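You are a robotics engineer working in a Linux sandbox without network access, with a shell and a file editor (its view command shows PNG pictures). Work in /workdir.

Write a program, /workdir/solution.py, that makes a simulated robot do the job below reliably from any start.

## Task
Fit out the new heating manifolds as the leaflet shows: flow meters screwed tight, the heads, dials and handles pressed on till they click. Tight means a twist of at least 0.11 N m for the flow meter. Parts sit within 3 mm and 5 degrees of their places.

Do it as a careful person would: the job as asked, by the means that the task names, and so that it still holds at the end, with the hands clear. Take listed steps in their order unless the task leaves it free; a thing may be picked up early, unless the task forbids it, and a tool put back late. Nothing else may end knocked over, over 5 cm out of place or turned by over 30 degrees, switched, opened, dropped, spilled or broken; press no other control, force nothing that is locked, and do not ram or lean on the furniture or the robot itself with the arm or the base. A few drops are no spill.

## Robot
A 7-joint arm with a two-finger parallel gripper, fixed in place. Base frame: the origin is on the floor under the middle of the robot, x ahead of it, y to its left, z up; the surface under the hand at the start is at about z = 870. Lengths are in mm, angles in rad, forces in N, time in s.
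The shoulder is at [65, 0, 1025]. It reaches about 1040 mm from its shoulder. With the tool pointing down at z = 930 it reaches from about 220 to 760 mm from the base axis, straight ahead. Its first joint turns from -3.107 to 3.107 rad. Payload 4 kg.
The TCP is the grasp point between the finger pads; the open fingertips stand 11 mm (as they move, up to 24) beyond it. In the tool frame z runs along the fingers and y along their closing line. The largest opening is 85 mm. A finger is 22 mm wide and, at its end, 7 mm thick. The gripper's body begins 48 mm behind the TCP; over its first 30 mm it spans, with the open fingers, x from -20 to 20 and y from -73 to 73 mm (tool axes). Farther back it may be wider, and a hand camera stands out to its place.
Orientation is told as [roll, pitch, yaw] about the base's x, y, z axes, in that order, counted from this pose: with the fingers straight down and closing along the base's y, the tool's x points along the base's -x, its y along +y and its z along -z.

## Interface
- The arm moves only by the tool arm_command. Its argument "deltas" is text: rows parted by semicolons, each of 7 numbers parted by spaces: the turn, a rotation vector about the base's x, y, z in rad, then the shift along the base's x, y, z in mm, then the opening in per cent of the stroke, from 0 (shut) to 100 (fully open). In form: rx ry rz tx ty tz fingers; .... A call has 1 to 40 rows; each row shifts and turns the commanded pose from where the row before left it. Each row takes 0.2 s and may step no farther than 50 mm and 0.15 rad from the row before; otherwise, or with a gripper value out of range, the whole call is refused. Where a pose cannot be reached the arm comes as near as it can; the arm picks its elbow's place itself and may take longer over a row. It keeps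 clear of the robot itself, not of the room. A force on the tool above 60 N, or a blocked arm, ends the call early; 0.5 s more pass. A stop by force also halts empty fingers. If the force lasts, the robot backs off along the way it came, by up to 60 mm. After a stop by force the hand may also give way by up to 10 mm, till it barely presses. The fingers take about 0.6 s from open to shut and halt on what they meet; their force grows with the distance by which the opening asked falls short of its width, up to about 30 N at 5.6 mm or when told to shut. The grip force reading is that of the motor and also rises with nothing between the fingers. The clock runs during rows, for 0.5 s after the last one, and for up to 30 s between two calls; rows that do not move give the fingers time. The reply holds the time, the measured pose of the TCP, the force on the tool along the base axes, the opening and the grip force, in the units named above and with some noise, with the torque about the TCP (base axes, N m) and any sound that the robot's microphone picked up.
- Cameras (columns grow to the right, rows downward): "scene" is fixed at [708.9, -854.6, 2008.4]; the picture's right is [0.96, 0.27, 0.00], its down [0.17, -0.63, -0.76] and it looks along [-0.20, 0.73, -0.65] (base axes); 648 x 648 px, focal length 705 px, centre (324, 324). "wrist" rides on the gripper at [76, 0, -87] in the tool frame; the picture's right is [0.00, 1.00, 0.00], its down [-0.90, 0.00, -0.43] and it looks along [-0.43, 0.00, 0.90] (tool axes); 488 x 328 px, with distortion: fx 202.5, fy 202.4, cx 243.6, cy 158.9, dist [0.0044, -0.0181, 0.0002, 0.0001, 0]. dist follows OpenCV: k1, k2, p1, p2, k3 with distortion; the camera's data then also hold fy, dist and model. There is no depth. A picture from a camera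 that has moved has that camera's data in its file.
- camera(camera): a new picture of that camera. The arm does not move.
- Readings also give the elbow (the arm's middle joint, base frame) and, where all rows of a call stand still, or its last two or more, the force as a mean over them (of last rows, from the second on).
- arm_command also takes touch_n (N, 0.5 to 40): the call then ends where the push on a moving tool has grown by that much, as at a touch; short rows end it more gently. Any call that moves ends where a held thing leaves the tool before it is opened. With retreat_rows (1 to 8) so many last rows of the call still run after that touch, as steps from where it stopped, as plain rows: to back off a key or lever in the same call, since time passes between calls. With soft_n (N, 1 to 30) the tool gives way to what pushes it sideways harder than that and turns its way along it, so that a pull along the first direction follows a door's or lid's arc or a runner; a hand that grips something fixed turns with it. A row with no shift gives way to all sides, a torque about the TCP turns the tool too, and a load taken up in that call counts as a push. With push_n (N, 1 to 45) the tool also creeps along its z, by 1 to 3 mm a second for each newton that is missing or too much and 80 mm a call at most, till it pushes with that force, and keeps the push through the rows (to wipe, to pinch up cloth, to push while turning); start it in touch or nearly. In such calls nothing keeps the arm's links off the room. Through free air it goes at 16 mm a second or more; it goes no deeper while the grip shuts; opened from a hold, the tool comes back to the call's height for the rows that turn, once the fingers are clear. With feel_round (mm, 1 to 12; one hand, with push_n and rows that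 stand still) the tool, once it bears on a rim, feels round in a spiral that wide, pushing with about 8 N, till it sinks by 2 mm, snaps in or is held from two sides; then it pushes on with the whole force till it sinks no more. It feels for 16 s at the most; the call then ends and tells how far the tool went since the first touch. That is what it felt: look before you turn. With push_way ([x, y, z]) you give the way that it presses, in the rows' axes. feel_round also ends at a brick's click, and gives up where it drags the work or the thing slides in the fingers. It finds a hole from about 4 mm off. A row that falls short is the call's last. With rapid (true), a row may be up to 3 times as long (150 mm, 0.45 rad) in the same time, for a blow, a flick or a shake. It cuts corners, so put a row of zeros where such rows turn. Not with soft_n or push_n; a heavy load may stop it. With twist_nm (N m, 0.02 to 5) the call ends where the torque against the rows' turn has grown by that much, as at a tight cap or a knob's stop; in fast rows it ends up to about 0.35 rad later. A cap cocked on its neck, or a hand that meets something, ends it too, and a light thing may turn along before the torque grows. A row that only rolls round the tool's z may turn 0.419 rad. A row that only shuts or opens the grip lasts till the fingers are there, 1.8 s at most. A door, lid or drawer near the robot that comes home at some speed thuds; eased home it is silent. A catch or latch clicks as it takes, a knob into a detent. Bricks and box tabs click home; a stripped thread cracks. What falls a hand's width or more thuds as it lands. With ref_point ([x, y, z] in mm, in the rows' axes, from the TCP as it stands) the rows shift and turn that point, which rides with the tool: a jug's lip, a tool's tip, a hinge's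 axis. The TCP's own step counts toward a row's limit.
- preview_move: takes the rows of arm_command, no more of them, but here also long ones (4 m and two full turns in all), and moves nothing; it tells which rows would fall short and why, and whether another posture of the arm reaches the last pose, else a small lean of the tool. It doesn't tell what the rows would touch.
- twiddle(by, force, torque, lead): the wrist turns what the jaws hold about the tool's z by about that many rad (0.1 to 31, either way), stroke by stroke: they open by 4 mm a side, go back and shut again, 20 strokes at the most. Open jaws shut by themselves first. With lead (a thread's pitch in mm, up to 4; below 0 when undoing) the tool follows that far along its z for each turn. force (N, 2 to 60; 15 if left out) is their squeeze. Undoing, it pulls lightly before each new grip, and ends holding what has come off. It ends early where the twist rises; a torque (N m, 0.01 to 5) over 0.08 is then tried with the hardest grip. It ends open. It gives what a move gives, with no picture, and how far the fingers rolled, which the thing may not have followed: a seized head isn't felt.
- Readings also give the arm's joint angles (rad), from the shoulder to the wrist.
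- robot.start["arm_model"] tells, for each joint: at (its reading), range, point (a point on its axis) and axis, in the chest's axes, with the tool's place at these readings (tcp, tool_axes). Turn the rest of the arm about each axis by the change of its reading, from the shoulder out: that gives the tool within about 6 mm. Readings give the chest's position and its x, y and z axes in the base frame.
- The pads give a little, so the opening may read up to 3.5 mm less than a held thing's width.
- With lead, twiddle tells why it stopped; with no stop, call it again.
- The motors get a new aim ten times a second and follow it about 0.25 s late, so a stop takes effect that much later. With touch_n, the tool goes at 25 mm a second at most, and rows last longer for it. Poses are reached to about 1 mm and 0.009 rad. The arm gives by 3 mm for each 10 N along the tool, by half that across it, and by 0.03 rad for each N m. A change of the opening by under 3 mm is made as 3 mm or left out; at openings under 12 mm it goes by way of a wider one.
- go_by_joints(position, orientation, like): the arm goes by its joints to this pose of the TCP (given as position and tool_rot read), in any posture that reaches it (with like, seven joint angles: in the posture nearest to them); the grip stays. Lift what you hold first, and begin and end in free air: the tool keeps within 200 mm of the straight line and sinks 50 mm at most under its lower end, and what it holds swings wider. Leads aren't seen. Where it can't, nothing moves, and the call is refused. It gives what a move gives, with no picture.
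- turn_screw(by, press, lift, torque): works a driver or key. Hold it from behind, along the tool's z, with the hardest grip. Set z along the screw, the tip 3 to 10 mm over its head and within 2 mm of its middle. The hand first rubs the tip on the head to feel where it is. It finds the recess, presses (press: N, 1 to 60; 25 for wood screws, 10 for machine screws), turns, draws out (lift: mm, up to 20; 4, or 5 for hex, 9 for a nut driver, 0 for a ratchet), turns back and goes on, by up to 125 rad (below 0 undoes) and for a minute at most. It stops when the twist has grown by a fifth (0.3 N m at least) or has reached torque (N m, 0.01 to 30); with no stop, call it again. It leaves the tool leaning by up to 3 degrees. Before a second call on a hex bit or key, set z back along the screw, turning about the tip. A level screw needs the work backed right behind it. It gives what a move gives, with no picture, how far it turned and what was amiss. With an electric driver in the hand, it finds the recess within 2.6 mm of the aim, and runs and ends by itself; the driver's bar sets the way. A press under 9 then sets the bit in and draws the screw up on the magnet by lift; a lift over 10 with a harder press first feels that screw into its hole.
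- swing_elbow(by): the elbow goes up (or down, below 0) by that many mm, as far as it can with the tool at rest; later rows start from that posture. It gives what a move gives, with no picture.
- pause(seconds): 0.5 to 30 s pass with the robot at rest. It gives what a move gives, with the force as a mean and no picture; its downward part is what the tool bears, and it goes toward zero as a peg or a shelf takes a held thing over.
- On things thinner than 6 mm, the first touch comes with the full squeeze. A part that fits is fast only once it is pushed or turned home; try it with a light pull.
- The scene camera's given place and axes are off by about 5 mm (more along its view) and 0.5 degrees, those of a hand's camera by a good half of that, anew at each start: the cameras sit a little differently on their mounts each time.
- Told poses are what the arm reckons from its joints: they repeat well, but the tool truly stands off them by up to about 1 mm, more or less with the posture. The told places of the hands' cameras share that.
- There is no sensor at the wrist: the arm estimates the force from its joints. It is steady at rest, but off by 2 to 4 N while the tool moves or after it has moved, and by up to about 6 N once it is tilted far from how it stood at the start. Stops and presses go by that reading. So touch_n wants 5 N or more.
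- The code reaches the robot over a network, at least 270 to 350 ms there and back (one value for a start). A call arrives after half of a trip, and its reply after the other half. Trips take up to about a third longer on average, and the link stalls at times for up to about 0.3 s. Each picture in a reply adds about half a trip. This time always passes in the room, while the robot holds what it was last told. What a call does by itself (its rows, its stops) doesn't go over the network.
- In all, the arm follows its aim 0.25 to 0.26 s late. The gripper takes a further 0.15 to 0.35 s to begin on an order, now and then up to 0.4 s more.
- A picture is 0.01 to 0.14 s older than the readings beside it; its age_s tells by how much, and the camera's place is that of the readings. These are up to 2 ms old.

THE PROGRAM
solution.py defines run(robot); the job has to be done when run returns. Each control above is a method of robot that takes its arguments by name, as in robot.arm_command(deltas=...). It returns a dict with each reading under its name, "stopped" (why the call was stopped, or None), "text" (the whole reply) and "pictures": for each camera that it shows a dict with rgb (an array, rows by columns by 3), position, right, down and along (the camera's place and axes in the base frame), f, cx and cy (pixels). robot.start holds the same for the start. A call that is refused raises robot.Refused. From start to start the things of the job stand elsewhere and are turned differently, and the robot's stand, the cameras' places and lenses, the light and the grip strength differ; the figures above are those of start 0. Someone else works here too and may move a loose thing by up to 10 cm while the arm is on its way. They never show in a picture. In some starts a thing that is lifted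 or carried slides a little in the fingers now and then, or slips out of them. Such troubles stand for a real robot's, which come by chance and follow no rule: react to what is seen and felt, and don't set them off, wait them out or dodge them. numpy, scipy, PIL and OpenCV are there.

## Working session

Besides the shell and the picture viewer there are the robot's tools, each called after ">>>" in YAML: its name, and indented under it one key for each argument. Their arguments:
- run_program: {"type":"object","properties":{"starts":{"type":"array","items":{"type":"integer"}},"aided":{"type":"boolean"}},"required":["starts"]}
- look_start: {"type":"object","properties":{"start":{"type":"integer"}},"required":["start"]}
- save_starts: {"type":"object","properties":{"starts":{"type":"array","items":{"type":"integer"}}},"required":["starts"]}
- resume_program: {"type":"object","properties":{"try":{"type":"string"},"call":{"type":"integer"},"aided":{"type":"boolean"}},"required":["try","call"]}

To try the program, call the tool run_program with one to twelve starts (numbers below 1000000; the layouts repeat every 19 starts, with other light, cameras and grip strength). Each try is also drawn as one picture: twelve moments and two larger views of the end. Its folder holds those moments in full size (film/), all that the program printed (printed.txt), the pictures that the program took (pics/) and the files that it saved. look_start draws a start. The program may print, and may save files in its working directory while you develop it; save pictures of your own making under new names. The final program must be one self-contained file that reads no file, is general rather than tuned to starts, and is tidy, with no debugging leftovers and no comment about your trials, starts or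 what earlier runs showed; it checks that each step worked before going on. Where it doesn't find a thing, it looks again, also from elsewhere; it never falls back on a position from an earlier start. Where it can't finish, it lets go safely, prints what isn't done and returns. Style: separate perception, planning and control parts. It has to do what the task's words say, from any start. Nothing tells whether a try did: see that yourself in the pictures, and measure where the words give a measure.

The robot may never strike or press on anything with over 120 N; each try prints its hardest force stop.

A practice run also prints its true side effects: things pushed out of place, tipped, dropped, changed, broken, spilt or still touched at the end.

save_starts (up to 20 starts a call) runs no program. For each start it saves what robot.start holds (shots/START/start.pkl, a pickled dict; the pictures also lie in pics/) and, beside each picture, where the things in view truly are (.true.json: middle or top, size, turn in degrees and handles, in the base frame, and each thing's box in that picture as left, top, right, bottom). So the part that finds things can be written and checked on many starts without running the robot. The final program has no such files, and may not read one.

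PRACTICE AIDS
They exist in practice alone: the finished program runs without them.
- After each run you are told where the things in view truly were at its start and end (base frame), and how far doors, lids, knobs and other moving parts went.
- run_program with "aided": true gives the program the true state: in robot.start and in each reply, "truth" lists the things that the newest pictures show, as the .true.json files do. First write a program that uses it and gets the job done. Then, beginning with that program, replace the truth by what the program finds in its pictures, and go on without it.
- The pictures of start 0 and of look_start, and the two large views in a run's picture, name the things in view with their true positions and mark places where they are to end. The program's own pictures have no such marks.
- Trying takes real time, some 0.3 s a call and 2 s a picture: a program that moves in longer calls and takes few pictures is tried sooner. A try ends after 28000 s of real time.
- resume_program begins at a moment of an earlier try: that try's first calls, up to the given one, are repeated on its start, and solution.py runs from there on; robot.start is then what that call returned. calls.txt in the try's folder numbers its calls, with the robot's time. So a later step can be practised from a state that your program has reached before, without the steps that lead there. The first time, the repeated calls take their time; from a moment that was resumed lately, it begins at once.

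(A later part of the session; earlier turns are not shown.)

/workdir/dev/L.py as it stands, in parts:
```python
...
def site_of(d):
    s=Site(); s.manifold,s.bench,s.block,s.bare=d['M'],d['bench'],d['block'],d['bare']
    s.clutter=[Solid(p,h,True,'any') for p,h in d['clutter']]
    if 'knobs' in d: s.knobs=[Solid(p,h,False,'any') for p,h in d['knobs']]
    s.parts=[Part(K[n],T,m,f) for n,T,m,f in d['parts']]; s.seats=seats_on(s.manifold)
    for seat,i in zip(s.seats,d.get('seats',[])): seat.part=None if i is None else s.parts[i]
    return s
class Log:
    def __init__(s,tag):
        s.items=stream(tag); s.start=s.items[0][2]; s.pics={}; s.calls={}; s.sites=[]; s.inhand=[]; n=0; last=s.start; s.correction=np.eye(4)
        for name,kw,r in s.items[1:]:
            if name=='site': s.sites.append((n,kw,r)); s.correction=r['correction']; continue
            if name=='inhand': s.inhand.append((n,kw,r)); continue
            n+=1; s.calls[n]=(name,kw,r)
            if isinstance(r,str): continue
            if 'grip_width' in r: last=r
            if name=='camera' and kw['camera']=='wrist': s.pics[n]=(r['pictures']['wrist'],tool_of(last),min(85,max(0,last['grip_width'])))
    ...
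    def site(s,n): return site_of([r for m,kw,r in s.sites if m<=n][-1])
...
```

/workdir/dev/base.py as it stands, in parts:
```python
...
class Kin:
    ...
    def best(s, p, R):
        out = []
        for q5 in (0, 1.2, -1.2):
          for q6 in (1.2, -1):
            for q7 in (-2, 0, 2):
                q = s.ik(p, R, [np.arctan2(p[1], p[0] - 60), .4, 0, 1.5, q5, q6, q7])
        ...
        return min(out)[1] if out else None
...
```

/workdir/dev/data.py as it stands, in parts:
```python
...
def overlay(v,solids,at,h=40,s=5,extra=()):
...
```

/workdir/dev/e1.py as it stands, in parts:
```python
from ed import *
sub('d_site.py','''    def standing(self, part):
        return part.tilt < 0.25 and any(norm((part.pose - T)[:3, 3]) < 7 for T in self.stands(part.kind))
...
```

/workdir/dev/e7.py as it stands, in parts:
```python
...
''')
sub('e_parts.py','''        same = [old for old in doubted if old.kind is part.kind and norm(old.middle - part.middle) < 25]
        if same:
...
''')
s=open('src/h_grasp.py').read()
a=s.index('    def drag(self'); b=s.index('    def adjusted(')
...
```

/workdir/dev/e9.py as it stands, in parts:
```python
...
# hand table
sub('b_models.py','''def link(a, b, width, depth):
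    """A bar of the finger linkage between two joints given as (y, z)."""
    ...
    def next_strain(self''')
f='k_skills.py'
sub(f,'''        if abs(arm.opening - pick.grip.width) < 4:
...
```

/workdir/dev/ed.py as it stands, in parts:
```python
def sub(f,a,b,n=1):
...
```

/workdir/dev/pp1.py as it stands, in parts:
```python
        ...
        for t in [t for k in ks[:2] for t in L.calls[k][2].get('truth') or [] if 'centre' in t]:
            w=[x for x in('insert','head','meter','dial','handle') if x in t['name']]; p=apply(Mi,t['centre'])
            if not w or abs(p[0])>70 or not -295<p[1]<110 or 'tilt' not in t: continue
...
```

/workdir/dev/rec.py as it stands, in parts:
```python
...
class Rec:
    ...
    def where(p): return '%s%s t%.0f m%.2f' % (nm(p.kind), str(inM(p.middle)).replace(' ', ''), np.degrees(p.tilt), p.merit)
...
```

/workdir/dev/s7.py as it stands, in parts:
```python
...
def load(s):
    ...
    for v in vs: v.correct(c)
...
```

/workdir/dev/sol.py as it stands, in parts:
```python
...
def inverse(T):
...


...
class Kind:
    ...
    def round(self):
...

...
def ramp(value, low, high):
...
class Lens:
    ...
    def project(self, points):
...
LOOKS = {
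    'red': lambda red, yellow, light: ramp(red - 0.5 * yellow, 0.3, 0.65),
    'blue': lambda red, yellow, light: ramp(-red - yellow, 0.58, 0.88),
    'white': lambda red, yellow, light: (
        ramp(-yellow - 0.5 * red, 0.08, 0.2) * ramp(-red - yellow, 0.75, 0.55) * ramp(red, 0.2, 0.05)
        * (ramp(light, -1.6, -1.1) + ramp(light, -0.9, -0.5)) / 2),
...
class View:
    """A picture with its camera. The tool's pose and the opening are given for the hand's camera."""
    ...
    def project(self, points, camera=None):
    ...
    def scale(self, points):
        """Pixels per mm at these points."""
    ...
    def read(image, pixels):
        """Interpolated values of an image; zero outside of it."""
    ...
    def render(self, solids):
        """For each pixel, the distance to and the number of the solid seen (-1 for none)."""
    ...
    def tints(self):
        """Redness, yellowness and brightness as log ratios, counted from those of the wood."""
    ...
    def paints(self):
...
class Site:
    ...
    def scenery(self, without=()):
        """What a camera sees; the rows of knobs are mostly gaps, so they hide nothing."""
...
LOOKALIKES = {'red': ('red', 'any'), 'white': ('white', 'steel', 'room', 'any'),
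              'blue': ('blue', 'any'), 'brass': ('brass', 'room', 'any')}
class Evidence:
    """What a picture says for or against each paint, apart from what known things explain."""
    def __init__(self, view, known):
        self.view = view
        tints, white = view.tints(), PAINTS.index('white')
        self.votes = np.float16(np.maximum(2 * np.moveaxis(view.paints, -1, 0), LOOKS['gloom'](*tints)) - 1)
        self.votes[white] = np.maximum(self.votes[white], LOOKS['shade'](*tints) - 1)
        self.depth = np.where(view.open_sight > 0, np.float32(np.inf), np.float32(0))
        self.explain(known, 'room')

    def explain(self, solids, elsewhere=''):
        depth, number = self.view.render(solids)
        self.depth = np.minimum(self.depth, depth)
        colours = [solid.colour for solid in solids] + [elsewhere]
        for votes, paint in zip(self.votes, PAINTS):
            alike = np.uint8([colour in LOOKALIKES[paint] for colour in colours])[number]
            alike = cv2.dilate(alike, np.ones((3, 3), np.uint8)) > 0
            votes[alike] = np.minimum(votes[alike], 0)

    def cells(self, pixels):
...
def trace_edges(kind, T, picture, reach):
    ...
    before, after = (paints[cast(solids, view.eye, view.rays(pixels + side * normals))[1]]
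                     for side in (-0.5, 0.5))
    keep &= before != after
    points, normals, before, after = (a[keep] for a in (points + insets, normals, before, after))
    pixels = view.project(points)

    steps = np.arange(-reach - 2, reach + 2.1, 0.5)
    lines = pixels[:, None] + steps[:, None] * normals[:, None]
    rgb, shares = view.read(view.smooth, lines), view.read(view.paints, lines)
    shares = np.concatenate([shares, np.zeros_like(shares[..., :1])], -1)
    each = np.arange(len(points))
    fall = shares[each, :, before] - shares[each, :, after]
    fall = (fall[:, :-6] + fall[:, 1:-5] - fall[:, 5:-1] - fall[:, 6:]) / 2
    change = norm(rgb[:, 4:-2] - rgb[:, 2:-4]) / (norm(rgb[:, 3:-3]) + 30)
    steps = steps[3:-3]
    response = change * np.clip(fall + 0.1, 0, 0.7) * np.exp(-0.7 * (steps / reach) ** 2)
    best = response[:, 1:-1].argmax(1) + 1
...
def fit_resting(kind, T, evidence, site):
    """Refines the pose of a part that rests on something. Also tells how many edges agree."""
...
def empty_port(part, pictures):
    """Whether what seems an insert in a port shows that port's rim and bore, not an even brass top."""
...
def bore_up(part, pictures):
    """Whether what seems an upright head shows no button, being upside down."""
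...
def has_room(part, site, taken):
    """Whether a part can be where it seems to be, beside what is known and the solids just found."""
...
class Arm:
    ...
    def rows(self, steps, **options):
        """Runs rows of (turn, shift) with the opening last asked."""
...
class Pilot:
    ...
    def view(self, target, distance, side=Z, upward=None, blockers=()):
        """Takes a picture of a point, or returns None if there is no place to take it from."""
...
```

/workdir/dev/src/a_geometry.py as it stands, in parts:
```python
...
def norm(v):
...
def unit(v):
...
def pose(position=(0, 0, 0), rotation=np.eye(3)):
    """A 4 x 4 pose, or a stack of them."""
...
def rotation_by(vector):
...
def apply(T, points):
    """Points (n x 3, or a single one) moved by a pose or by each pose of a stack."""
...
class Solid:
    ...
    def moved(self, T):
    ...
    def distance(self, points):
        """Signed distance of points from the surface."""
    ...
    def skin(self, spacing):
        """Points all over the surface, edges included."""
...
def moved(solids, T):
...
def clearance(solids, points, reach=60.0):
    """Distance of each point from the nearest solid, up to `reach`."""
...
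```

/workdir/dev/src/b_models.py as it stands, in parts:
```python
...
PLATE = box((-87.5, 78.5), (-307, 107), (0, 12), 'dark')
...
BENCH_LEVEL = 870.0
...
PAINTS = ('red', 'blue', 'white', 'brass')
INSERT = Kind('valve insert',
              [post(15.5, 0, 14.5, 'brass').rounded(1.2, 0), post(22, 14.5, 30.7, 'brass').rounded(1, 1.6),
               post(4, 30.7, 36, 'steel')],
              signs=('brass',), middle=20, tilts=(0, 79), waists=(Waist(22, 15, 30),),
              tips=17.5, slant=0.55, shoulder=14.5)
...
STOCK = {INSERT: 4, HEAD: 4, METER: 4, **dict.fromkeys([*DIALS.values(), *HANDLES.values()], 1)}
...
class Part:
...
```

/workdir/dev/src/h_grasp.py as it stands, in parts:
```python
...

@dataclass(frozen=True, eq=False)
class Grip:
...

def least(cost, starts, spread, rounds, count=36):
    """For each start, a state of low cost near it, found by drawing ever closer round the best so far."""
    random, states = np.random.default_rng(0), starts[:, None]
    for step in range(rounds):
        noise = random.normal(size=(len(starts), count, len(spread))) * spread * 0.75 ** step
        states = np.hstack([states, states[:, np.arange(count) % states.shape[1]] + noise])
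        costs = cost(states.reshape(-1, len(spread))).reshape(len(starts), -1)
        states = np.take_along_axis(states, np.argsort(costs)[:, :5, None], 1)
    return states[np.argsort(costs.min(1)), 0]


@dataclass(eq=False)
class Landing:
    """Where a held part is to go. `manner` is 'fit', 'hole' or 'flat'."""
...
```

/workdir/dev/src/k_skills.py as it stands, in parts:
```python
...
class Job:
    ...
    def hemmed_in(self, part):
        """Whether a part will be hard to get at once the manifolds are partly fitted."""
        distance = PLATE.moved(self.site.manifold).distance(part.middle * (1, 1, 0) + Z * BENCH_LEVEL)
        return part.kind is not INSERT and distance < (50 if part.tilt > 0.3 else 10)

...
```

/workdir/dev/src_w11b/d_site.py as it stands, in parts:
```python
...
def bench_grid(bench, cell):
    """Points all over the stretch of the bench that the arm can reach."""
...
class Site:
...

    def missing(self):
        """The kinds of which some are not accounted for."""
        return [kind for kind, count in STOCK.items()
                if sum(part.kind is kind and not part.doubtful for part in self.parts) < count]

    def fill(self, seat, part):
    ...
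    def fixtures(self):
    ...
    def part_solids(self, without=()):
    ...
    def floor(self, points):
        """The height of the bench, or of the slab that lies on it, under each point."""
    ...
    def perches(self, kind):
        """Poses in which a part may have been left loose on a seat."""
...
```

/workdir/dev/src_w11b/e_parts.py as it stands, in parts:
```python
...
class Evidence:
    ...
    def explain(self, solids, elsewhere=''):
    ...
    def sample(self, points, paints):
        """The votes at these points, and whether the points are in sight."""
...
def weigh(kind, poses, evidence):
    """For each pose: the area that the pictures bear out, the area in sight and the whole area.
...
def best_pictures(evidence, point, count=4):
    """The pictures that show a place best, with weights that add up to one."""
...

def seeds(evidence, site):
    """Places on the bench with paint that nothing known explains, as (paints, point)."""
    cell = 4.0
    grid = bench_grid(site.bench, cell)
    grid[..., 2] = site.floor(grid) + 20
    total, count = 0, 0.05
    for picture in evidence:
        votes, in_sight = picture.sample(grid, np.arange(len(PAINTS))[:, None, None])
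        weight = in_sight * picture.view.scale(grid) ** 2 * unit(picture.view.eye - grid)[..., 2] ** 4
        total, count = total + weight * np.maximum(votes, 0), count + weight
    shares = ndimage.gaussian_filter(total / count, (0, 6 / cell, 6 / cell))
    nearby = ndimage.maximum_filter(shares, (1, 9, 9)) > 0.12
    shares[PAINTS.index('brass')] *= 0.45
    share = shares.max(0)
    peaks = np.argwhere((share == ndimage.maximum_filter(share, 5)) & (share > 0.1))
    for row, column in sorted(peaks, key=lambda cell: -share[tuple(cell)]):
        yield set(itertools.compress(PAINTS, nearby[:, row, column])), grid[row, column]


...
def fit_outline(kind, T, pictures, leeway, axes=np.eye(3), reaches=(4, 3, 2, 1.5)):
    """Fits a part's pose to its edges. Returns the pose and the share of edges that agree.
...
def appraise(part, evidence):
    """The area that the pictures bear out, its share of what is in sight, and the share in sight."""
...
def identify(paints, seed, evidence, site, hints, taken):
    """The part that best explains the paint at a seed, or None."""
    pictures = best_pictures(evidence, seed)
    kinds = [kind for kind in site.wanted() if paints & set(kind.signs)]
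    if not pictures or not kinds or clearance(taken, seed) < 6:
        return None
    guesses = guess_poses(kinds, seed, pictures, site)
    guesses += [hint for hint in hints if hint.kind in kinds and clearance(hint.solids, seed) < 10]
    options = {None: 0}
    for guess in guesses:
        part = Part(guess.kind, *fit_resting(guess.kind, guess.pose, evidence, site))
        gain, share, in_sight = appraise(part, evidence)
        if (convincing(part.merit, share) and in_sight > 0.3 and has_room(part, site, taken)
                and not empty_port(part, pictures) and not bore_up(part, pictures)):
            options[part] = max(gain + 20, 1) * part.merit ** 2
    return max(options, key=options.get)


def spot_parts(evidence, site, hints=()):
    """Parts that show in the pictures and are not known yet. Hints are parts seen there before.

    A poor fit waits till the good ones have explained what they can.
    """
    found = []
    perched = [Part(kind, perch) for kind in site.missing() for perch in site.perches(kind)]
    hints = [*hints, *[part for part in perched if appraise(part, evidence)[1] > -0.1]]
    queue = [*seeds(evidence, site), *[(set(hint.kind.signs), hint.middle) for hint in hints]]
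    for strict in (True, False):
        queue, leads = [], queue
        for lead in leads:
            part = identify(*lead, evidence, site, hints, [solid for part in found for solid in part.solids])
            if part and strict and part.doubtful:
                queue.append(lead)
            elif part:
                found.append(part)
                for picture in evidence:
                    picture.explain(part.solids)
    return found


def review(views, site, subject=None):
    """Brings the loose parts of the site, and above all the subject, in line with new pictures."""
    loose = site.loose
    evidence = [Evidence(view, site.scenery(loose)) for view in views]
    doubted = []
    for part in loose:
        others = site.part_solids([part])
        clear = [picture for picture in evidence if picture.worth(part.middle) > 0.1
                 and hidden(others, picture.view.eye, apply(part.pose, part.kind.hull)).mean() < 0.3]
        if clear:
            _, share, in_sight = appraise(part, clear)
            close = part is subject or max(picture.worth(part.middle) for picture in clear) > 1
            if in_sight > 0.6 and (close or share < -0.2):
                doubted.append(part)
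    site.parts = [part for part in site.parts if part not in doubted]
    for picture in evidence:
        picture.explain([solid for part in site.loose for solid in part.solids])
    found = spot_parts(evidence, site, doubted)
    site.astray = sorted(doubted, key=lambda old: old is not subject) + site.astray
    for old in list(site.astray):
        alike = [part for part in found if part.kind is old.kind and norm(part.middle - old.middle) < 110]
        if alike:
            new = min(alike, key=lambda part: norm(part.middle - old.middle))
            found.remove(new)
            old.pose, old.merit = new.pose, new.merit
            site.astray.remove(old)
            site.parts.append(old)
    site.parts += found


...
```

```bash
cd /workdir/dev; export OMP_NUM_THREADS=1; sed -i "s/('insert','head','meter','dial','handle')/('insert','head','dial','meter','handle')/" pp1.py; python - <<'E'
import pickle
C=pickle.load(open('props26.pkl','rb'))
for c in C:
    if 'dial' in c['truth']['name']: c['word']='dial'
pickle.dump(C,open('props26.pkl','wb'))
from ed import sub
s=open('src/h_grasp.py').read(); a,b=s.index('def least(cost'),s.index('@dataclass(eq=False)\nclass Landing'); least=s[a:b]
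open('src/h_grasp.py','w').write(s[:a]+s[b:])
s=open('src/a_geometry.py').read(); a=s.index('@dataclass'); open('src/a_geometry.py','w').write(s[:a]+least+s[a:])
f='e_parts.py'
sub(f,'''def seeds(evidence, site):
    """Places on the bench with paint that nothing known explains, as (paints, point)."""
    cell = 4.0
    grid = bench_grid(site.bench, cell)
    grid[..., 2] = site.floor(grid) + 20
    total, count = 0, 0.05
    for picture in evidence:
        votes, in_sight = picture.sample(grid, np.arange(len(PAINTS))[:, None, None])
        weight = in_sight * picture.view.scale(grid) ** 2 * unit(picture.view.eye - grid)[..., 2] ** 4
        total, count = total + weight * np.maximum(votes, 0), count + weight
    shares = ndimage.gaussian_filter(total / count, (0, 6 / cell, 6 / cell))
''','''def paint_shares(evidence, grid):
    """For each paint, how much of it shows at the points of a grid that nothing known explains."""
    total, count = 0, 0.05
    for picture in evidence:
        votes, in_sight = picture.sample(grid, slice(None))
        weight = in_sight * picture.view.scale(grid) ** 2 * unit(picture.view.eye - grid)[..., 2] ** 4
        total, count = total + weight * np.maximum(votes, 0), count + weight
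    return total / count


def guess_propped(kind, evidence, site):
    """The likeliest poses, in any attitude, of a part that has fallen on to the manifolds."""
    grid = apply(site.manifold, np.mgrid[-80:81:5, -305:111:5, 20:111:5].T)
    share = paint_shares(evidence, grid)[[PAINTS.index(sign) for sign in kind.signs]].max(0)
    share = ndimage.gaussian_filter(share, 1.2)
    seed = grid[np.unravel_index(share.argmax(), share.shape)]
    pictures = best_pictures(evidence, seed)
    if share.max() < 0.3 or not pictures:
        return []
    solids = [solid for solid in site.fixtures() + site.part_solids() if solid.distance(seed) < 110]

    def poses_at(states):
        return pose(states[:, :3], rotation_by(states[:, 3:])) @ pose(-kind.pivot)

    def cost(states):
        poses = poses_at(states)
        gains, _, wholes = weigh(kind, poses, pictures)
        gaps = clearance(solids, apply(poses, kind.skin[::len(kind.skin) // 80]), 15.0)
        faults = np.maximum(-1 - gaps, 0).mean(1) / 2 + np.maximum(gaps.min(1) - 2, 0) / 30
        return faults * wholes.mean() - gains

    random, odds = np.random.default_rng(0), (share ** 4 * (norm((grid - seed)[..., :2]) < 50)).ravel()
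    draws = np.hstack([random.choice(grid.reshape(-1, 3), 1500, p=odds / odds.sum()),
                       Rotation.random(1500, random).as_rotvec()])
    spread = np.array([3, 3, 4, 0.25, 0.25, 0.25])
    states = least(cost, draws[np.argsort(cost(draws))[:16]], spread, 3)
    states = least(cost, states[:8], spread * 0.6, 4)
    parts = [Part(kind, T) for T in poses_at(states[cost(states) < 0])]
    parts = [part for i, part in enumerate(parts) if not any(map(part.near, parts[:i]))][:4]
    views = [picture for _, picture in pictures]
    return [Part(kind, *fit_outline(kind, part.pose, views, (4, 4, 3, 0.2, 0.2, 0.2))) for part in parts]


def seeds(evidence, site):
    """Places on the bench with paint that nothing known explains, as (paints, point)."""
    cell = 4.0
    grid = bench_grid(site.bench, cell)
    grid[..., 2] = site.floor(grid) + 20
    shares = ndimage.gaussian_filter(paint_shares(evidence, grid), (0, 6 / cell, 6 / cell))
''')
s=open('src/'+f).read(); a,b=s.index('def spot_parts'),s.index('def review')
s=s[:a]+'''def spot_parts(evidence, site, hints=()):
    """Parts that show in the pictures and are not known yet. Hints are parts seen there before.

    A poor fit waits till the good ones have explained what they can. It then has to hold its
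    own against the parts that are still missing, in whatever attitude they may have fallen.
    """
    found, waiting = [], []
    perched = [Part(kind, perch) for kind in site.missing() for perch in site.perches(kind)]
    hints = [*hints, *[part for part in perched if appraise(part, evidence)[1] > -0.1]]

    def follow(leads, strict):
        for lead in leads:
            part = identify(*lead, evidence, site, hints, [solid for part in found for solid in part.solids])
            if part and strict and (part.doubtful or (part.merit < 0.85 and site.from_plate(part) < 5)):
                waiting.append(lead)
                hints.append(part)
            elif part:
                found.append(part)
                for picture in evidence:
                    picture.explain(part.solids)

    follow([*seeds(evidence, site), *[(set(hint.kind.signs), hint.middle) for hint in hints]], True)
    propped = [guess for kind in site.missing(found) for guess in guess_propped(kind, evidence, site)]
    hints += propped
    likeliest = sorted(propped, key=lambda guess: -guess.merit)[:2]
    follow([(set(guess.kind.signs), guess.middle) for guess in likeliest] + waiting, False)
    return found


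'''+s[b:]
open('src/'+f,'w').write(s)
sub(f,'''clearance(hint.solids, seed) < 10]''','''clearance(hint.solids, seed) < 15]''')
sub('d_site.py','''    def missing(self):
        """The kinds of which some are not accounted for."""
        return [kind for kind, count in STOCK.items()
                if sum(part.kind is kind and not part.doubtful for part in self.parts) < count]
''','''    def missing(self, besides=()):
        """The kinds of which some are not accounted for."""
        return [kind for kind, count in STOCK.items()
                if sum(part.kind is kind and not part.doubtful for part in (*self.parts, *besides)) < count]

    def from_plate(self, part):
        """How far a part is from the manifolds' plate, seen from above."""
        return PLATE.moved(self.manifold).distance(part.middle * (1, 1, 0) + Z * BENCH_LEVEL)
''')
sub('k_skills.py','''        distance = PLATE.moved(self.site.manifold).distance(part.middle * (1, 1, 0) + Z * BENCH_LEVEL)
        return part.kind is not INSERT and distance <''','''        return part.kind is not INSERT and self.site.from_plate(part) <''')
sub('b_models.py','tilts=(0, 79)','tilts=(0, 79, 90)')
E
python build.py; (python pp2.py props26.pkl "range(0,103,2)" > o1.txt 2>&1 &) ; python pp2.py props26.pkl "range(1,103,2)"; sleep 15; cat o1.txt
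```

```text
1 26_1 304 insert [   6 -217   23] 90 2 e13 t90 m0.64 | e7 t124 m0.59
3 26_1 449 head [ 43 -89 101] 15 4 e1 t168 m0.46+in0.85 | e7 t8 m0.45+in0.81
5 26_1 679 head [  1 -79  72] 85 4 ok0.8+in0.79 | ok0.9+in0.78
7 26_1 727 head [  43 -138  101] 13 4 e76 t85 m0.89+in0.89 | e8 t8 m0.45+in0.84+he0.84
9 26_1 916 head [  1 -41  67] 64 1 -
11 26_1 1158 insert [  10 -219   23] 79 1 e5 t157 m0.95+me0.77
13 26_1 1160 insert [  10 -219   23] 79 1 e4 t162 m0.97+me0.65
15 26_1 1179 insert [  12 -220   23] 79 2 e5 t167 m0.88+me0.77 | e5 t154 m0.79+me0.70
17 26_1 1768 insert [  11 -220   23] 79 4 e4 t90 m0.92+he0.84 | e5 t167 m0.82+he0.88
19 26_2 368 head [ 30 -89 103] 29 4 e60 t18 m0.49 | -
21 26_2 645 head [   3 -112   65] 137 2 e29 t180 m0.54+he0.86 | ok0.8+he0.80
23 26_2 1276 meter [  0 -42  34] 118 2 e9 t99 m0.72+he0.91 | ok0.9+he0.87
25 26_2 1506 dial [-41   0  89] 5 2 e4 t0 m0.86 | ok0.9+he0.87
27 26_2 1732 head [   1 -112   69] 124 2 e6 t123 m0.85+he0.38 | ok0.8
33 26_6 228 insert [  -9 -175   23] 78 1 e7 t172 m0.84
35 26_6 306 insert [  -9 -175   23] 78 4 e7 t153 m0.71 | ok0.6
37 26_6 488 head [ 48 -85 101] 16 1 -+in0.99+di0.62
39 26_6 1192 dial [-10  97  25] 46 1 ok0.9+di0.89
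41 26_6 1425 handle [-3 38 20] 90 2 ok0.9+in0.60 | ok0.9+in0.46
43 26_7 126 insert [ 37 -82  87] 77 4 - | -
45 26_7 296 insert [ 35 -87  86] 49 1 -
47 26_7 398 insert [  44 -187   87] 20 4 - | -
49 26_7 586 insert [  43 -190   86] 43 2 e67 t90 m0.90+he0.59 | e34 t167 m0.64
51 26_7 593 insert [  43 -190   86] 43 1 e79 t79 m0.88+in0.97
53 26_7 739 insert [  31 -160   74] 1 4 e83 t156 m0.84 | e85 t143 m0.82+he0.81
55 26_7 739 head [  46 -127   96] 16 4 -+in0.84 | ok0.8+in0.82
57 26_7 748 insert [  -7 -102   27] 129 2 ok0.7+he0.79 | e1 t154 m0.96
59 26_7 769 insert [   1 -165   22] 78 4 e2 t90 m0.74+in0.77 | e64 t79 m0.63+he0.83
61 26_7 931 insert [   1 -165   22] 78 1 e9 t79 m0.73+he0.71+in0.79
63 26_7 963 head [  41 -190   97] 21 4 e55 t128 m0.64 | e54 t128 m0.67
65 26_7 1171 head [  41 -190   97] 21 1 -
67 26_7 2108 insert [  -7 -102   27] 129 4 e6 t90 m0.62+he0.87 | ok0.8+he0.88
69 26_8 228 insert [   8 -107   23] 90 2 e7 t159 m0.74 | e4 t90 m0.54
71 26_8 530 head [ 44 -88 101] 17 4 -+in0.82 | e9 t7 m0.48+in0.62
73 26_8 968 meter [   5 -155   45] 0 1 ok1.0+he0.93+in0.61
75 26_8 970 meter [   5 -155   45] 0 1 ok0.9+he0.91+in0.59
77 26_9 521 head [ 39 -89 101] 19 4 - | ok0.8
81 26_9 797 meter [  -4 -123   25] 97 1 ok0.9+he0.95
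83 26_9 802 head [  1 -46  41] 74 1 e12 t90 m0.61
85 26_9 1255 dial [-41   0  89] 1 1 ok1.0+he0.94
87 26_9 1323 handle [-2 90 27] 71 4 ok0.9 | ok0.9+in0.66
95 26_10 263 insert [ -3 -55  21] 78 1 e2 t90 m0.66
97 26_10 417 insert [ -6 -66  21] 90 4 e8 t146 m0.63+he0.38 | e3 t79 m0.77
99 26_10 622 head [ 36 -87  98] 18 1 -+in0.58
101 26_10 722 head [ 40 -74  99] 20 1 -
[15. 22.] 103 174s
0 26_1 302 insert [   6 -217   23] 90 1 e3 t79 m0.87
2 26_1 321 insert [   6 -217   23] 90 4 e3 t124 m0.84+he0.48 | ok0.8
4 26_1 549 head [ 36 -86 100] 20 4 e29 t16 m0.55+in0.87 | -+in0.79
6 26_1 687 head [  1 -79  72] 85 1 -+he0.37
8 26_1 735 head [  43 -138  101] 13 1 e6 t1 m0.68+he0.94+in0.80
10 26_1 918 head [  1 -41  67] 64 1 -
12 26_1 1158 meter [ -11 -211   25] 98 1 ok0.8+in0.95
14 26_1 1160 meter [ -11 -211   25] 98 1 ok0.7+in0.97
16 26_1 1179 meter [ -10 -207   25] 98 2 ok0.8+in0.88 | ok0.7+in0.79
20 26_2 466 head [   2 -112   65] 137 4 e4 t135 m0.89 | e5 t40 m0.59
22 26_2 1172 meter [ -9 -32  35] 108 1 e23 t99 m0.74
24 26_2 1350 head [   1 -112   69] 124 1 e13 t122 m0.80
26 26_2 1511 dial [-41   0  89] 5 2 e7 t0 m0.69 | ok0.9
32 26_3 1433 handle [46 83 82] 61 1 e4 t60 m0.91
34 26_6 272 insert [  -9 -175   23] 78 1 e3 t159 m0.76
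36 26_6 439 head [ 48 -85 101] 16 4 -+in0.84 | ok0.8+in0.65
38 26_6 1092 dial [-10  97  25] 46 4 e4 t63 m0.53+he0.44+di0.56 | ok0.8+di0.80
42 26_6 1446 handle [-20  86  20] 90 2 ok0.9+di0.55 | ok0.9+di0.74
44 26_7 168 insert [ 34 -83  86] 47 1 -+di0.40
46 26_7 314 insert [ 35 -87  86] 49 1 -
48 26_7 427 insert [  44 -187   87] 20 2 e30 t136 m0.51 | e30 t136 m0.51
50 26_7 586 insert [  33 -157   74] 0 2 e69 t90 m0.90+he0.59 | e5 t167 m0.64
52 26_7 593 insert [  33 -157   74] 0 1 e53 t79 m0.88+in0.97
54 26_7 739 insert [  -7 -102   27] 129 4 e2 t156 m0.84 | e3 t143 m0.82+he0.81
56 26_7 748 insert [  31 -160   74] 1 2 e84 t129 m0.74+he0.79 | e84 t154 m0.96
58 26_7 748 head [  46 -127   96] 16 2 ok0.8+in0.74 | -+in0.96
60 26_7 922 head [   3 -202   61] 128 4 e8 t127 m0.91+he0.87+in0.79 | ok0.7+he0.78
62 26_7 931 head [   3 -202   61] 128 1 e7 t127 m0.71+in0.73+he0.85
64 26_7 1067 head [   3 -202   61] 128 4 e22 t132 m0.62 | ok0.8
66 26_7 2074 insert [   1 -165   22] 78 4 e67 t119 m0.69+he0.90 | e63 t135 m0.77+he0.75
68 26_8 180 insert [   8 -107   23] 90 1 e6 t79 m0.91
70 26_8 456 insert [   8 -107   23] 90 4 e6 t79 m0.77 | e6 t160 m0.62
72 26_8 968 head [ 44 -83 102] 5 1 ok0.9+me0.96+in0.61
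74 26_8 970 head [ 44 -83 102] 5 1 ok0.9+me0.92+in0.59
76 26_8 1085 meter [  -9 -184   25] 98 1 e3 t85 m0.69
78 26_9 625 head [ -1 -45  42] 74 1 e11 t90 m0.58
80 26_9 797 head [  1 -46  41] 74 1 ok0.9+me0.90
82 26_9 800 meter [  -4 -123   25] 97 1 ok0.8+he0.95
84 26_9 1179 dial [-1  9 28] 180 1 ok0.9+he0.94
86 26_9 1257 dial [-41   0  89] 1 1 e6 t0 m0.62+he0.93
88 26_9 1331 handle [-2 90 27] 71 2 e4 t69 m0.92 | ok0.8
94 26_10 218 insert [ -3 -55  21] 78 1 e4 t157 m0.81+di0.57
96 26_10 337 insert [ -6 -66  21] 90 2 ok0.7 | e3 t123 m0.68
98 26_10 417 head [ 36 -87  99] 19 4 e25 t13 m0.38+in0.63 | -+in0.77
100 26_10 640 head [ 40 -74  99] 20 4 -+in0.82 | -+in0.70
102 26_10 1077 dial [12 24 23] 46 1 ok1.0+he0.64
[18. 23.] 103 161s
```

```bash
cd /workdir/dev; export OMP_NUM_THREADS=1; SHOW=1 python pp2.py props26.pkl "(1,13,15,33,68,70,94,96)"
```

```text
1 26_1 304 insert [   6 -217   23] 90 2 e13 t90 m0.64 | e7 t124 m0.59
13 26_1 1160 insert [  10 -219   23] 79 1 e4 t162 m0.97+me0.65
15 26_1 1179 insert [  12 -220   23] 79 2 e5 t167 m0.88+me0.77 | e5 t154 m0.79+me0.70
33 26_6 228 insert [  -9 -175   23] 78 1 e7 t172 m0.84
68 26_8 180 insert [   8 -107   23] 90 1 e6 t79 m0.91
70 26_8 456 insert [   8 -107   23] 90 4 e6 t79 m0.77 | e6 t160 m0.62
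94 26_10 218 insert [ -3 -55  21] 78 1 e4 t157 m0.81+di0.57
96 26_10 337 insert [ -6 -66  21] 90 2 ok0.7 | e3 t123 m0.68
[1. 0.] 103 18s
```

View /workdir/dev/a.png

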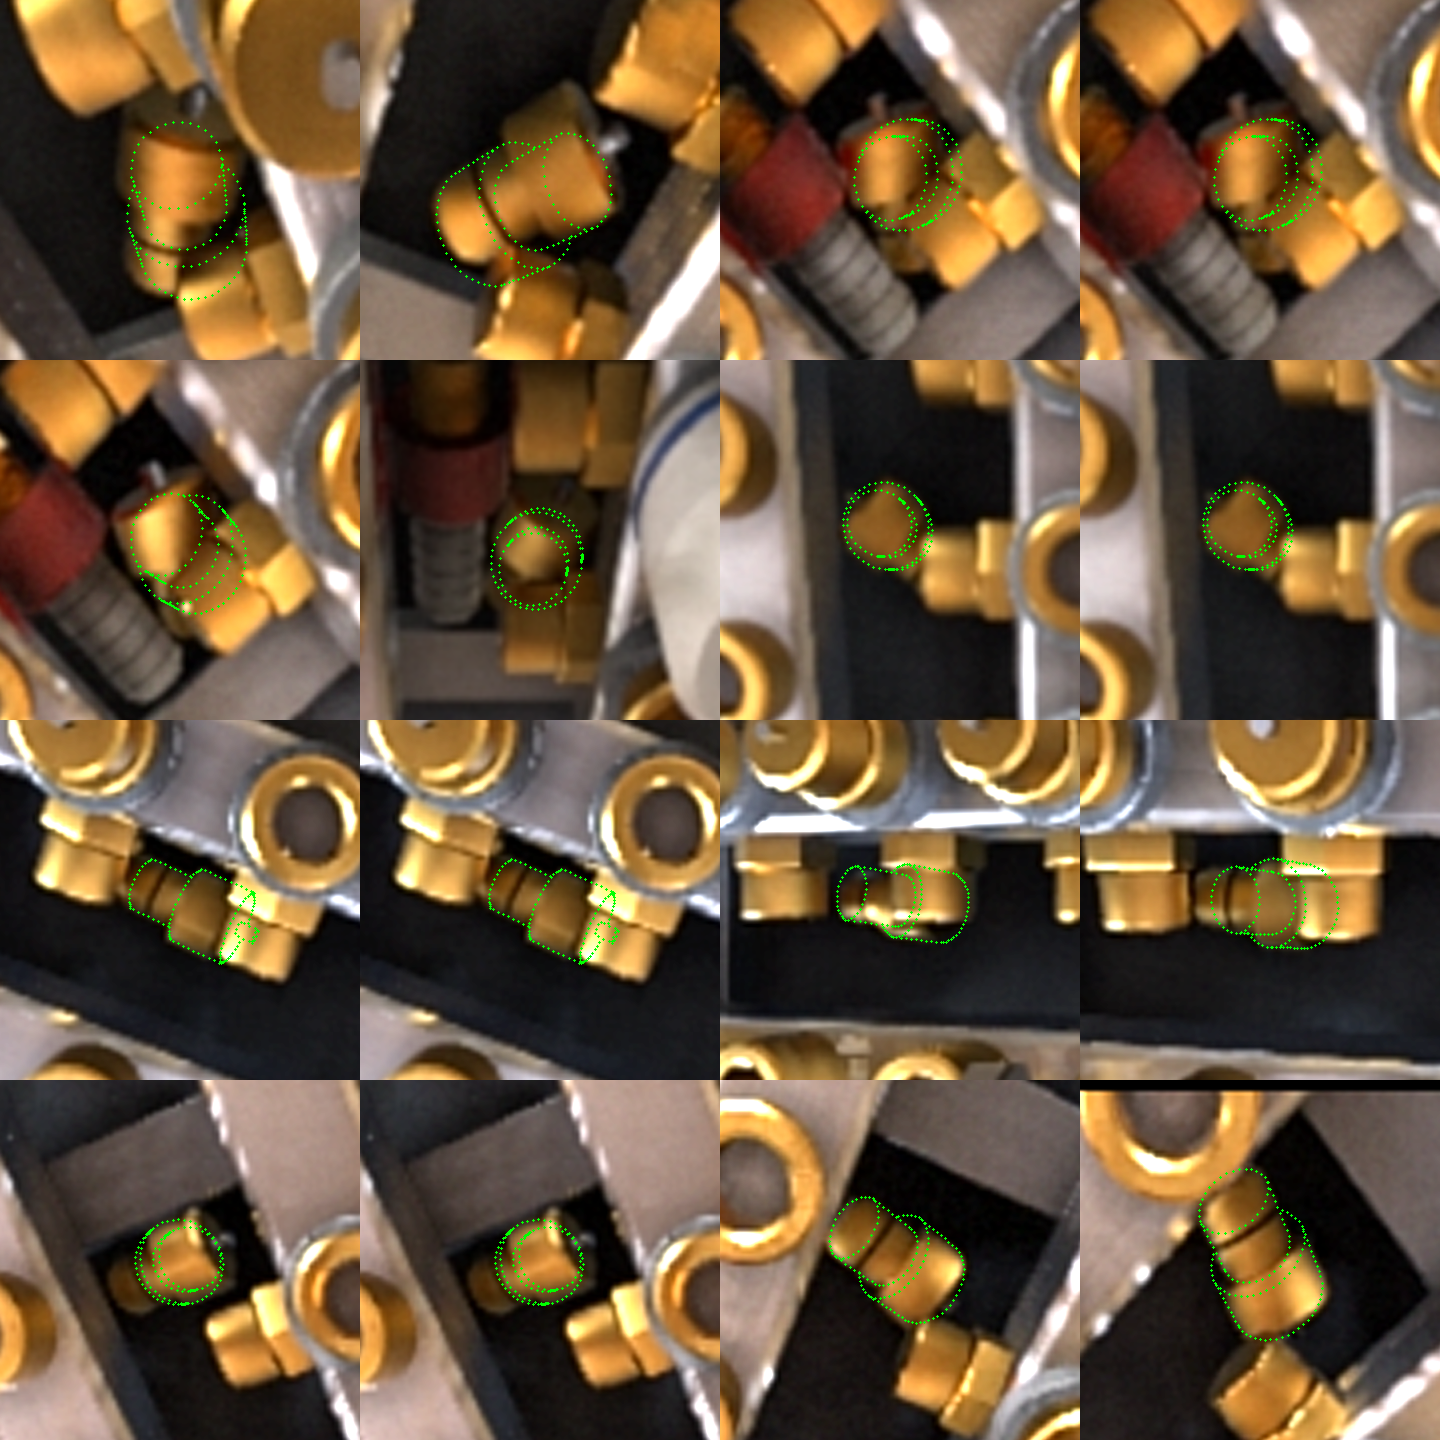

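```bash
cd /workdir/dev; export OMP_NUM_THREADS=1; sed -n 1,179p src/c_view.py | grep -v '^$' | sed -n '4,50p;100,160p'
```

```text
def ramp(value, low, high):
    return np.clip((value - low) / (high - low), 0, 1)
def peak(before, at, after):
    """Where, from the middle one, the parabola through three values has its top."""
    return np.clip(0.5 * (after - before) / np.maximum(2 * at - before - after, 1e-9), -0.5, 0.5)
@dataclass(frozen=True)
class Lens:
    """Takes points in a camera's own frame to pixels, and pixels to rays."""
    focal: tuple
    centre: tuple
    distortion: tuple
    size: tuple
    def bend(self, flat):
        k1, k2, p1, p2, k3 = self.distortion
        x, y = flat[..., 0], flat[..., 1]
        r = np.minimum(x * x + y * y, 2.5)
        gain = 1 + r * (k1 + r * (k2 + r * k3))
        return np.stack([x * gain + 2 * p1 * x * y + p2 * (r + 2 * x * x),
                         y * gain + p1 * (r + 2 * y * y) + 2 * p2 * x * y], -1)
    def project(self, points):
        flat = points[..., :2] / np.maximum(points[..., 2:], 1.0)
        return self.bend(np.clip(flat, -4, 4)) * self.focal + self.centre
    def rays(self, pixels):
        seen = (np.asarray(pixels, float) - self.centre) / self.focal
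        flat = seen.copy()
        for _ in range(5):
            flat += seen - self.bend(flat)
        return unit(np.concatenate([flat, np.ones_like(flat[..., :1])], -1))
@lru_cache(maxsize=2)
def all_rays(lens):
    return lens.rays(np.dstack(np.meshgrid(*map(np.arange, lens.size[::-1]))))
# How much a pixel looks like a material (0 to 1), from its redness, yellowness and
# brightness against the wood. The last one serves to find holes.
LOOKS = {
    'red': lambda red, yellow, light: ramp(red - 0.5 * yellow, 0.3, 0.65),
    'blue': lambda red, yellow, light: ramp(-red - yellow, 0.58, 0.88),
    'white': lambda red, yellow, light: (
        ramp(-yellow - 0.5 * red, 0.08, 0.2) * ramp(-red - yellow, 0.75, 0.55) * ramp(red, 0.2, 0.05)
        * (ramp(light, -1.6, -1.1) + ramp(light, -0.9, -0.5)) / 2),
    'brass': lambda red, yellow, light: (
        ramp(yellow + 0.25 * np.minimum(light, 0.3), 0.11, 0.32) * ramp(red - 0.5 * yellow, 0.18, 0.05)),
    'dark': lambda red, yellow, light: ramp(light, -0.5, -1.0) * ramp(yellow, 0.0, -0.15),
    'shade': lambda red, yellow, light: (
        ramp(light, -0.5, -0.9) * ramp(yellow, 0.0, -0.12) * ramp(red, 0.25, 0.1)
        * (0.6 + 0.4 * ramp(light, -1.9, -1.5))),
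    'gloom': lambda red, yellow, light: 0.7 * ramp(light, -1.1, -1.6),
    'wood': lambda red, yellow, light: ramp(np.abs(yellow), 0.2, 0.1) * ramp(np.abs(red), 0.18, 0.1),
                depth[window] = np.minimum(depth[window], entry)
        return depth, number
    @cached_property
    def hand(self):
        """The solids of the hand that can get into the picture."""
        if self.tool is None:
            return []
        pads, linkage = finger_solids(self.opening)
        return moved(pads + linkage + HAND_BODY[:2], self.tool)
    @cached_property
    def open_sight(self):
        """One where the hand leaves the view free."""
        sight = np.ones(self.lens.size, np.uint8)
        for solid in self.hand:
            hull = cv2.convexHull(np.round(self.project(solid.outline())).astype(np.int32))
            cv2.fillConvexPoly(sight, hull, 0)
        return cv2.erode(sight, np.ones((5, 5)), borderValue=0)
    @cached_property
    def smooth(self):
        return cv2.GaussianBlur(self.rgb.astype(np.float32), (0, 0), 0.6)
    def tints(self):
        """Redness, yellowness and brightness as log ratios, counted from those of the wood."""
        red, green, blue = np.log(self.smooth + 4).transpose(2, 0, 1)
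        tints = np.stack([red - green, green - blue, red])
        wood = (np.abs(tints[0] - 0.28) < 0.2) & (np.abs(tints[1] - 0.38) < 0.22) & (red > 4)
        usual = np.median(tints[:, wood], 1) if wood.mean() > 0.03 else np.array([0.2, 0.3, 4.9])
        return tints - usual.astype(np.float32)[:, None, None]
    def layer(self, name):
        if name not in self.layers:
            if name == 'gleam':
                layer = np.log(np.clip(self.smooth[..., 0] - self.smooth[..., 2], 15, 110))
            else:
                layer = LOOKS[name](*self.tints())
            self.layers[name] = layer.astype(np.float32)
        return self.layers[name]
    @cached_property
    def paints(self):
        tints = self.tints()
        shares = {paint: LOOKS[paint](*tints) for paint in PAINTS}
        shares['white'] = np.maximum(shares['white'], ramp(self.smooth.min(-1), 200, 225))
        return np.dstack(list(shares.values())).astype(np.float32)
def mosaic(views, name, points):
    """The mean of a layer at points in space, and in how many pictures each point is."""
    total, count = 0, 0.0
    for view in views:
        pixels = view.project(points)
        sight = view.read(view.open_sight, pixels)
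        total, count = total + sight * view.read(view.layer(name), pixels), count + sight
    return (total / (count + 0.3)).astype(np.float32), count
```

```bash
cd /workdir/dev; export OMP_NUM_THREADS=1; cat > pp3.py <<'E'
from L import *
C=pickle.load(open('props26.pkl','rb')); rows=[]
for i in (1,13,33,68,94,96):
    c=C[i]; v=View(*c['pics'][0],c['correction']); ctr=np.array(c['truth']['centre']); p=v.project(ctr); h=40; s=3
    A=np.array([[s,0,s*(h-p[0])],[0,s,s*(h-p[1])]]); W=lambda im:cv2.warpAffine(np.ascontiguousarray(im),A,(2*h*s,2*h*s))
    g=lambda a:np.uint8(np.repeat(np.clip(W(np.float32(a)),0,1)[...,None],3,2)*255)
    r,y,l=v.tints()
    rows.append(np.hstack([np.uint8(np.clip(W(v.rgb[...,::-1]/255.)**0.6*255,0,255)),g(v.paints[...,3]),g(y+0.6),g((r+y+0.9)/1.5),g((l+3)/3),g(ramp(r+y,-0.35,-0.1)*ramp(r-0.5*y,0.3,0.15))]))
cv2.imwrite('a.png',np.vstack(rows))
E
python pp3.py
```

```text
(no output)
```

View /workdir/dev/a.png

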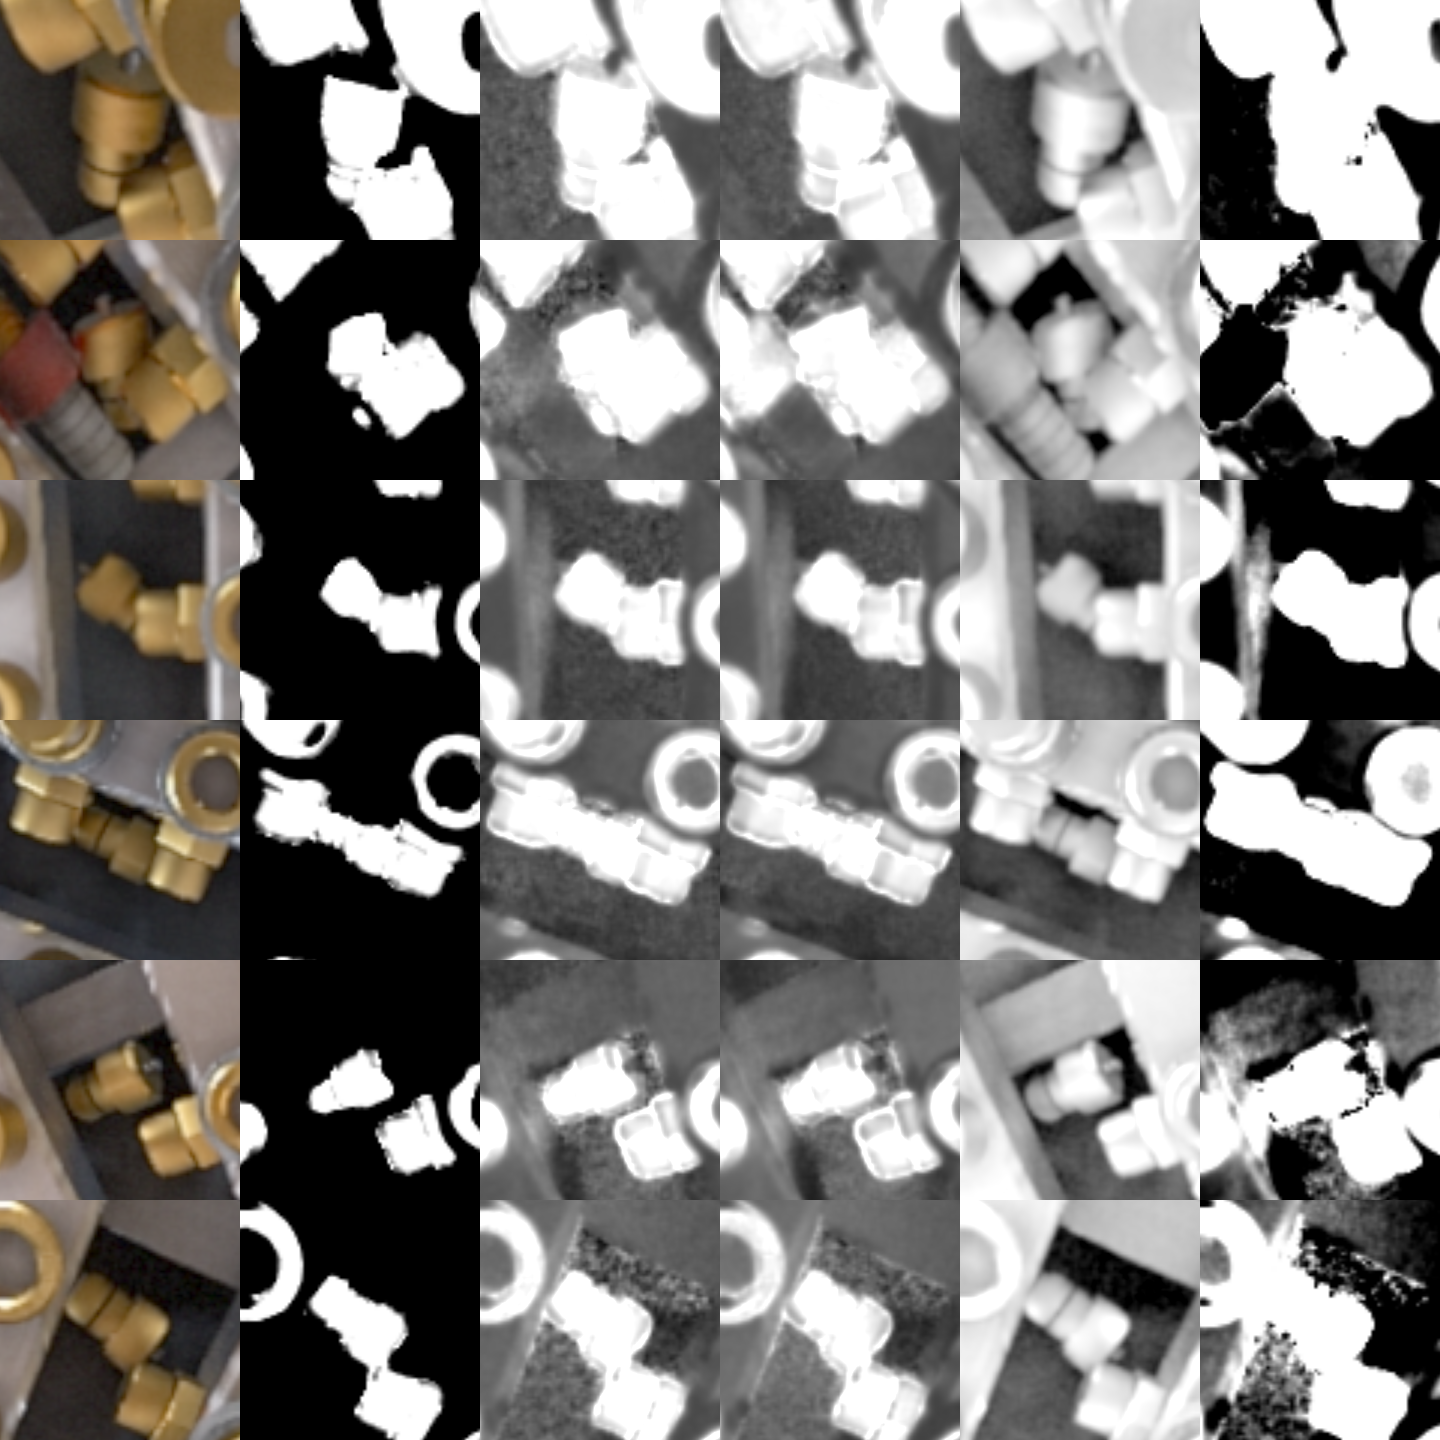

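```bash
cd /workdir/dev; export OMP_NUM_THREADS=1; python - <<'E'
from ed import sub
sub('c_view.py',"""    'dark': lambda""","""    'dim brass': lambda red, yellow, light: ramp(yellow, -0.05, 0.2) * ramp(red - 0.5 * yellow, 0.25, 0.1),
    'dark': lambda""")
f='e_parts.py'
sub(f,'''        self.view = view
        tints, white = view.tints(), PAINTS.index('white')
        self.votes = np.float16(np.maximum(2 * np.moveaxis(view.paints, -1, 0), LOOKS['gloom'](*tints)) - 1)
        self.votes[white] = np.maximum(self.votes[white], LOOKS['shade'](*tints) - 1)
        self.depth = np.where(view.open_sight > 0, np.float32(np.inf), np.float32(0))
        self.explain(known, 'room')

    def explain(self, solids, elsewhere=''):
        depth, number = self.view.render(solids)
        self.depth = np.minimum(self.depth, depth)
        colours = [solid.colour for solid in solids] + [elsewhere]
        for votes, paint in zip(self.votes, PAINTS):
            alike = np.uint8([colour in LOOKALIKES[paint] for colour in colours])[number]
            alike = cv2.dilate(alike, np.ones((3, 3), np.uint8)) > 0
            votes[alike] = np.minimum(votes[alike], 0)
''','''        self.view, self.paints = view, view.paints.copy()
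        tints, white, brass = view.tints(), PAINTS.index('white'), PAINTS.index('brass')
        depth, number = view.render(known)
        colours = [solid.colour for solid in known] + ['room']
        plate = ~self.mask(number, [colour != 'dark' for colour in colours])
        self.paints[plate, brass] = LOOKS['dim brass'](*tints[:, plate])
        self.votes = np.float16(np.maximum(2 * np.moveaxis(self.paints, -1, 0), LOOKS['gloom'](*tints)) - 1)
        self.votes[white] = np.maximum(self.votes[white], LOOKS['shade'](*tints) - 1)
        self.depth = np.where(view.open_sight > 0, np.float32(np.inf), np.float32(0))
        self.discount(depth, number, colours)

    @staticmethod
    def mask(number, chosen):
        """The pixels on, or next to, the chosen ones of some rendered solids."""
        return cv2.dilate(np.uint8(chosen)[number], np.ones((3, 3), np.uint8)) > 0

    def discount(self, depth, number, colours):
        self.depth = np.minimum(self.depth, depth)
        for votes, paint in zip(self.votes, PAINTS):
            alike = self.mask(number, [colour in LOOKALIKES[paint] for colour in colours])
            votes[alike] = np.minimum(votes[alike], 0)

    def explain(self, solids):
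        self.discount(*self.view.render(solids), [solid.colour for solid in solids] + [''])
''')
sub(f,'view.read(view.paints, lines)','view.read(picture.paints, lines)')
E
python build.py; cat > pp4.py <<'E'
from L import *
import sol
C=pickle.load(open(sys.argv[1],'rb')); ims=[]
for i in eval(sys.argv[2]):
    c=C[i]; t=c['truth']; ctr=np.array(t['centre']); site=site_of(c['site']); Mi=inverse(site.manifold)
    site.parts=[p for p in site.parts if (p.fitted and not (c['word'] in p.kind.name and norm(p.middle-ctr)<25)) or (norm((p.middle-ctr)[:2])>60 and p.merit>0.62)]
    kind=[k for k in STOCK if c['word'] in k.name]; views=[View(*p,c['correction']) for p in c['pics']][:int(os.environ.get('K',4))]
    ev=[Evidence(v,site.scenery()) for v in views]; mid=lambda p:apply(p.pose,Z*p.kind.length/2); out=[]; best=None
    for k in kind:
        for g in guess_propped(k,ev,site):
            p=Part(k,*fit_resting(k,g.pose,ev,site)); ga,sh,ins=appraise(p,ev); pics=best_pictures(ev,p.middle); best=best or p
            out.append('e%.0f t%.0f m%.2f g%.0f s%.2f%s'%(norm(mid(p)-ctr),np.degrees(p.tilt),p.merit,ga,sh,''.join(x for x,y in (('R',not has_room(p,site,[])),('E',empty_port(p,pics)),('B',bore_up(p,pics)),('H',ins<=.3)) if y)))
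    print(i,c['word'],apply(Mi,ctr).round(),t['tilt'],' | '.join(out))
    ims+=[overlay(v,best.solids if best else [],ctr,45,4) for v in (views*2)[:2]]
while len(ims)%4: ims.append(ims[0]*0)
cv2.imwrite('a.png',np.vstack([np.hstack(ims[i:i+4]) for i in range(0,len(ims),4)]))
E
python pp4.py props26.pkl "(19,4,98,100,43,47,48,49)"
```

```text
19 head [ 30. -89. 103.] 29 e12 t25 m0.25 g611 s0.29 | e8 t39 m0.26 g633 s0.28 | e12 t24 m0.24 g595 s0.28 | e3 t95 m0.20 g275 s0.12
4 head [ 36. -86. 100.] 20 e216 t147 m0.25 g177 s0.17 | e224 t150 m0.27 g344 s0.63 | e219 t143 m0.23 g213 s0.37 | e214 t156 m0.26 g215 s0.22
98 head [ 36. -87.  99.] 19 e213 t162 m0.23 g0 s0.00H | e198 t148 m0.14 g170 s0.18 | e188 t144 m0.19 g172 s0.16R | e210 t132 m0.21 g202 s0.15R
100 head [ 40. -74.  99.] 20 e251 t147 m0.28 g323 s0.35R | e261 t147 m0.32 g221 s0.26 | e252 t123 m0.00 g0 s0.00RH
43 insert [ 37. -82.  87.] 77 
47 insert [  44. -187.   87.] 20 
48 insert [  44. -187.   87.] 20 e29 t149 m0.43 g301 s0.67 | e30 t136 m0.51 g336 s0.72 | e79 t162 m0.00 g380 s0.91 | e77 t143 m0.00 g369 s0.91
49 insert [  43. -190.   86.] 43 e40 t152 m0.60 g214 s0.42E | e35 t161 m0.64 g159 s0.31 | e30 t124 m0.54 g24 s0.04 | e36 t145 m0.54 g138 s0.24
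```

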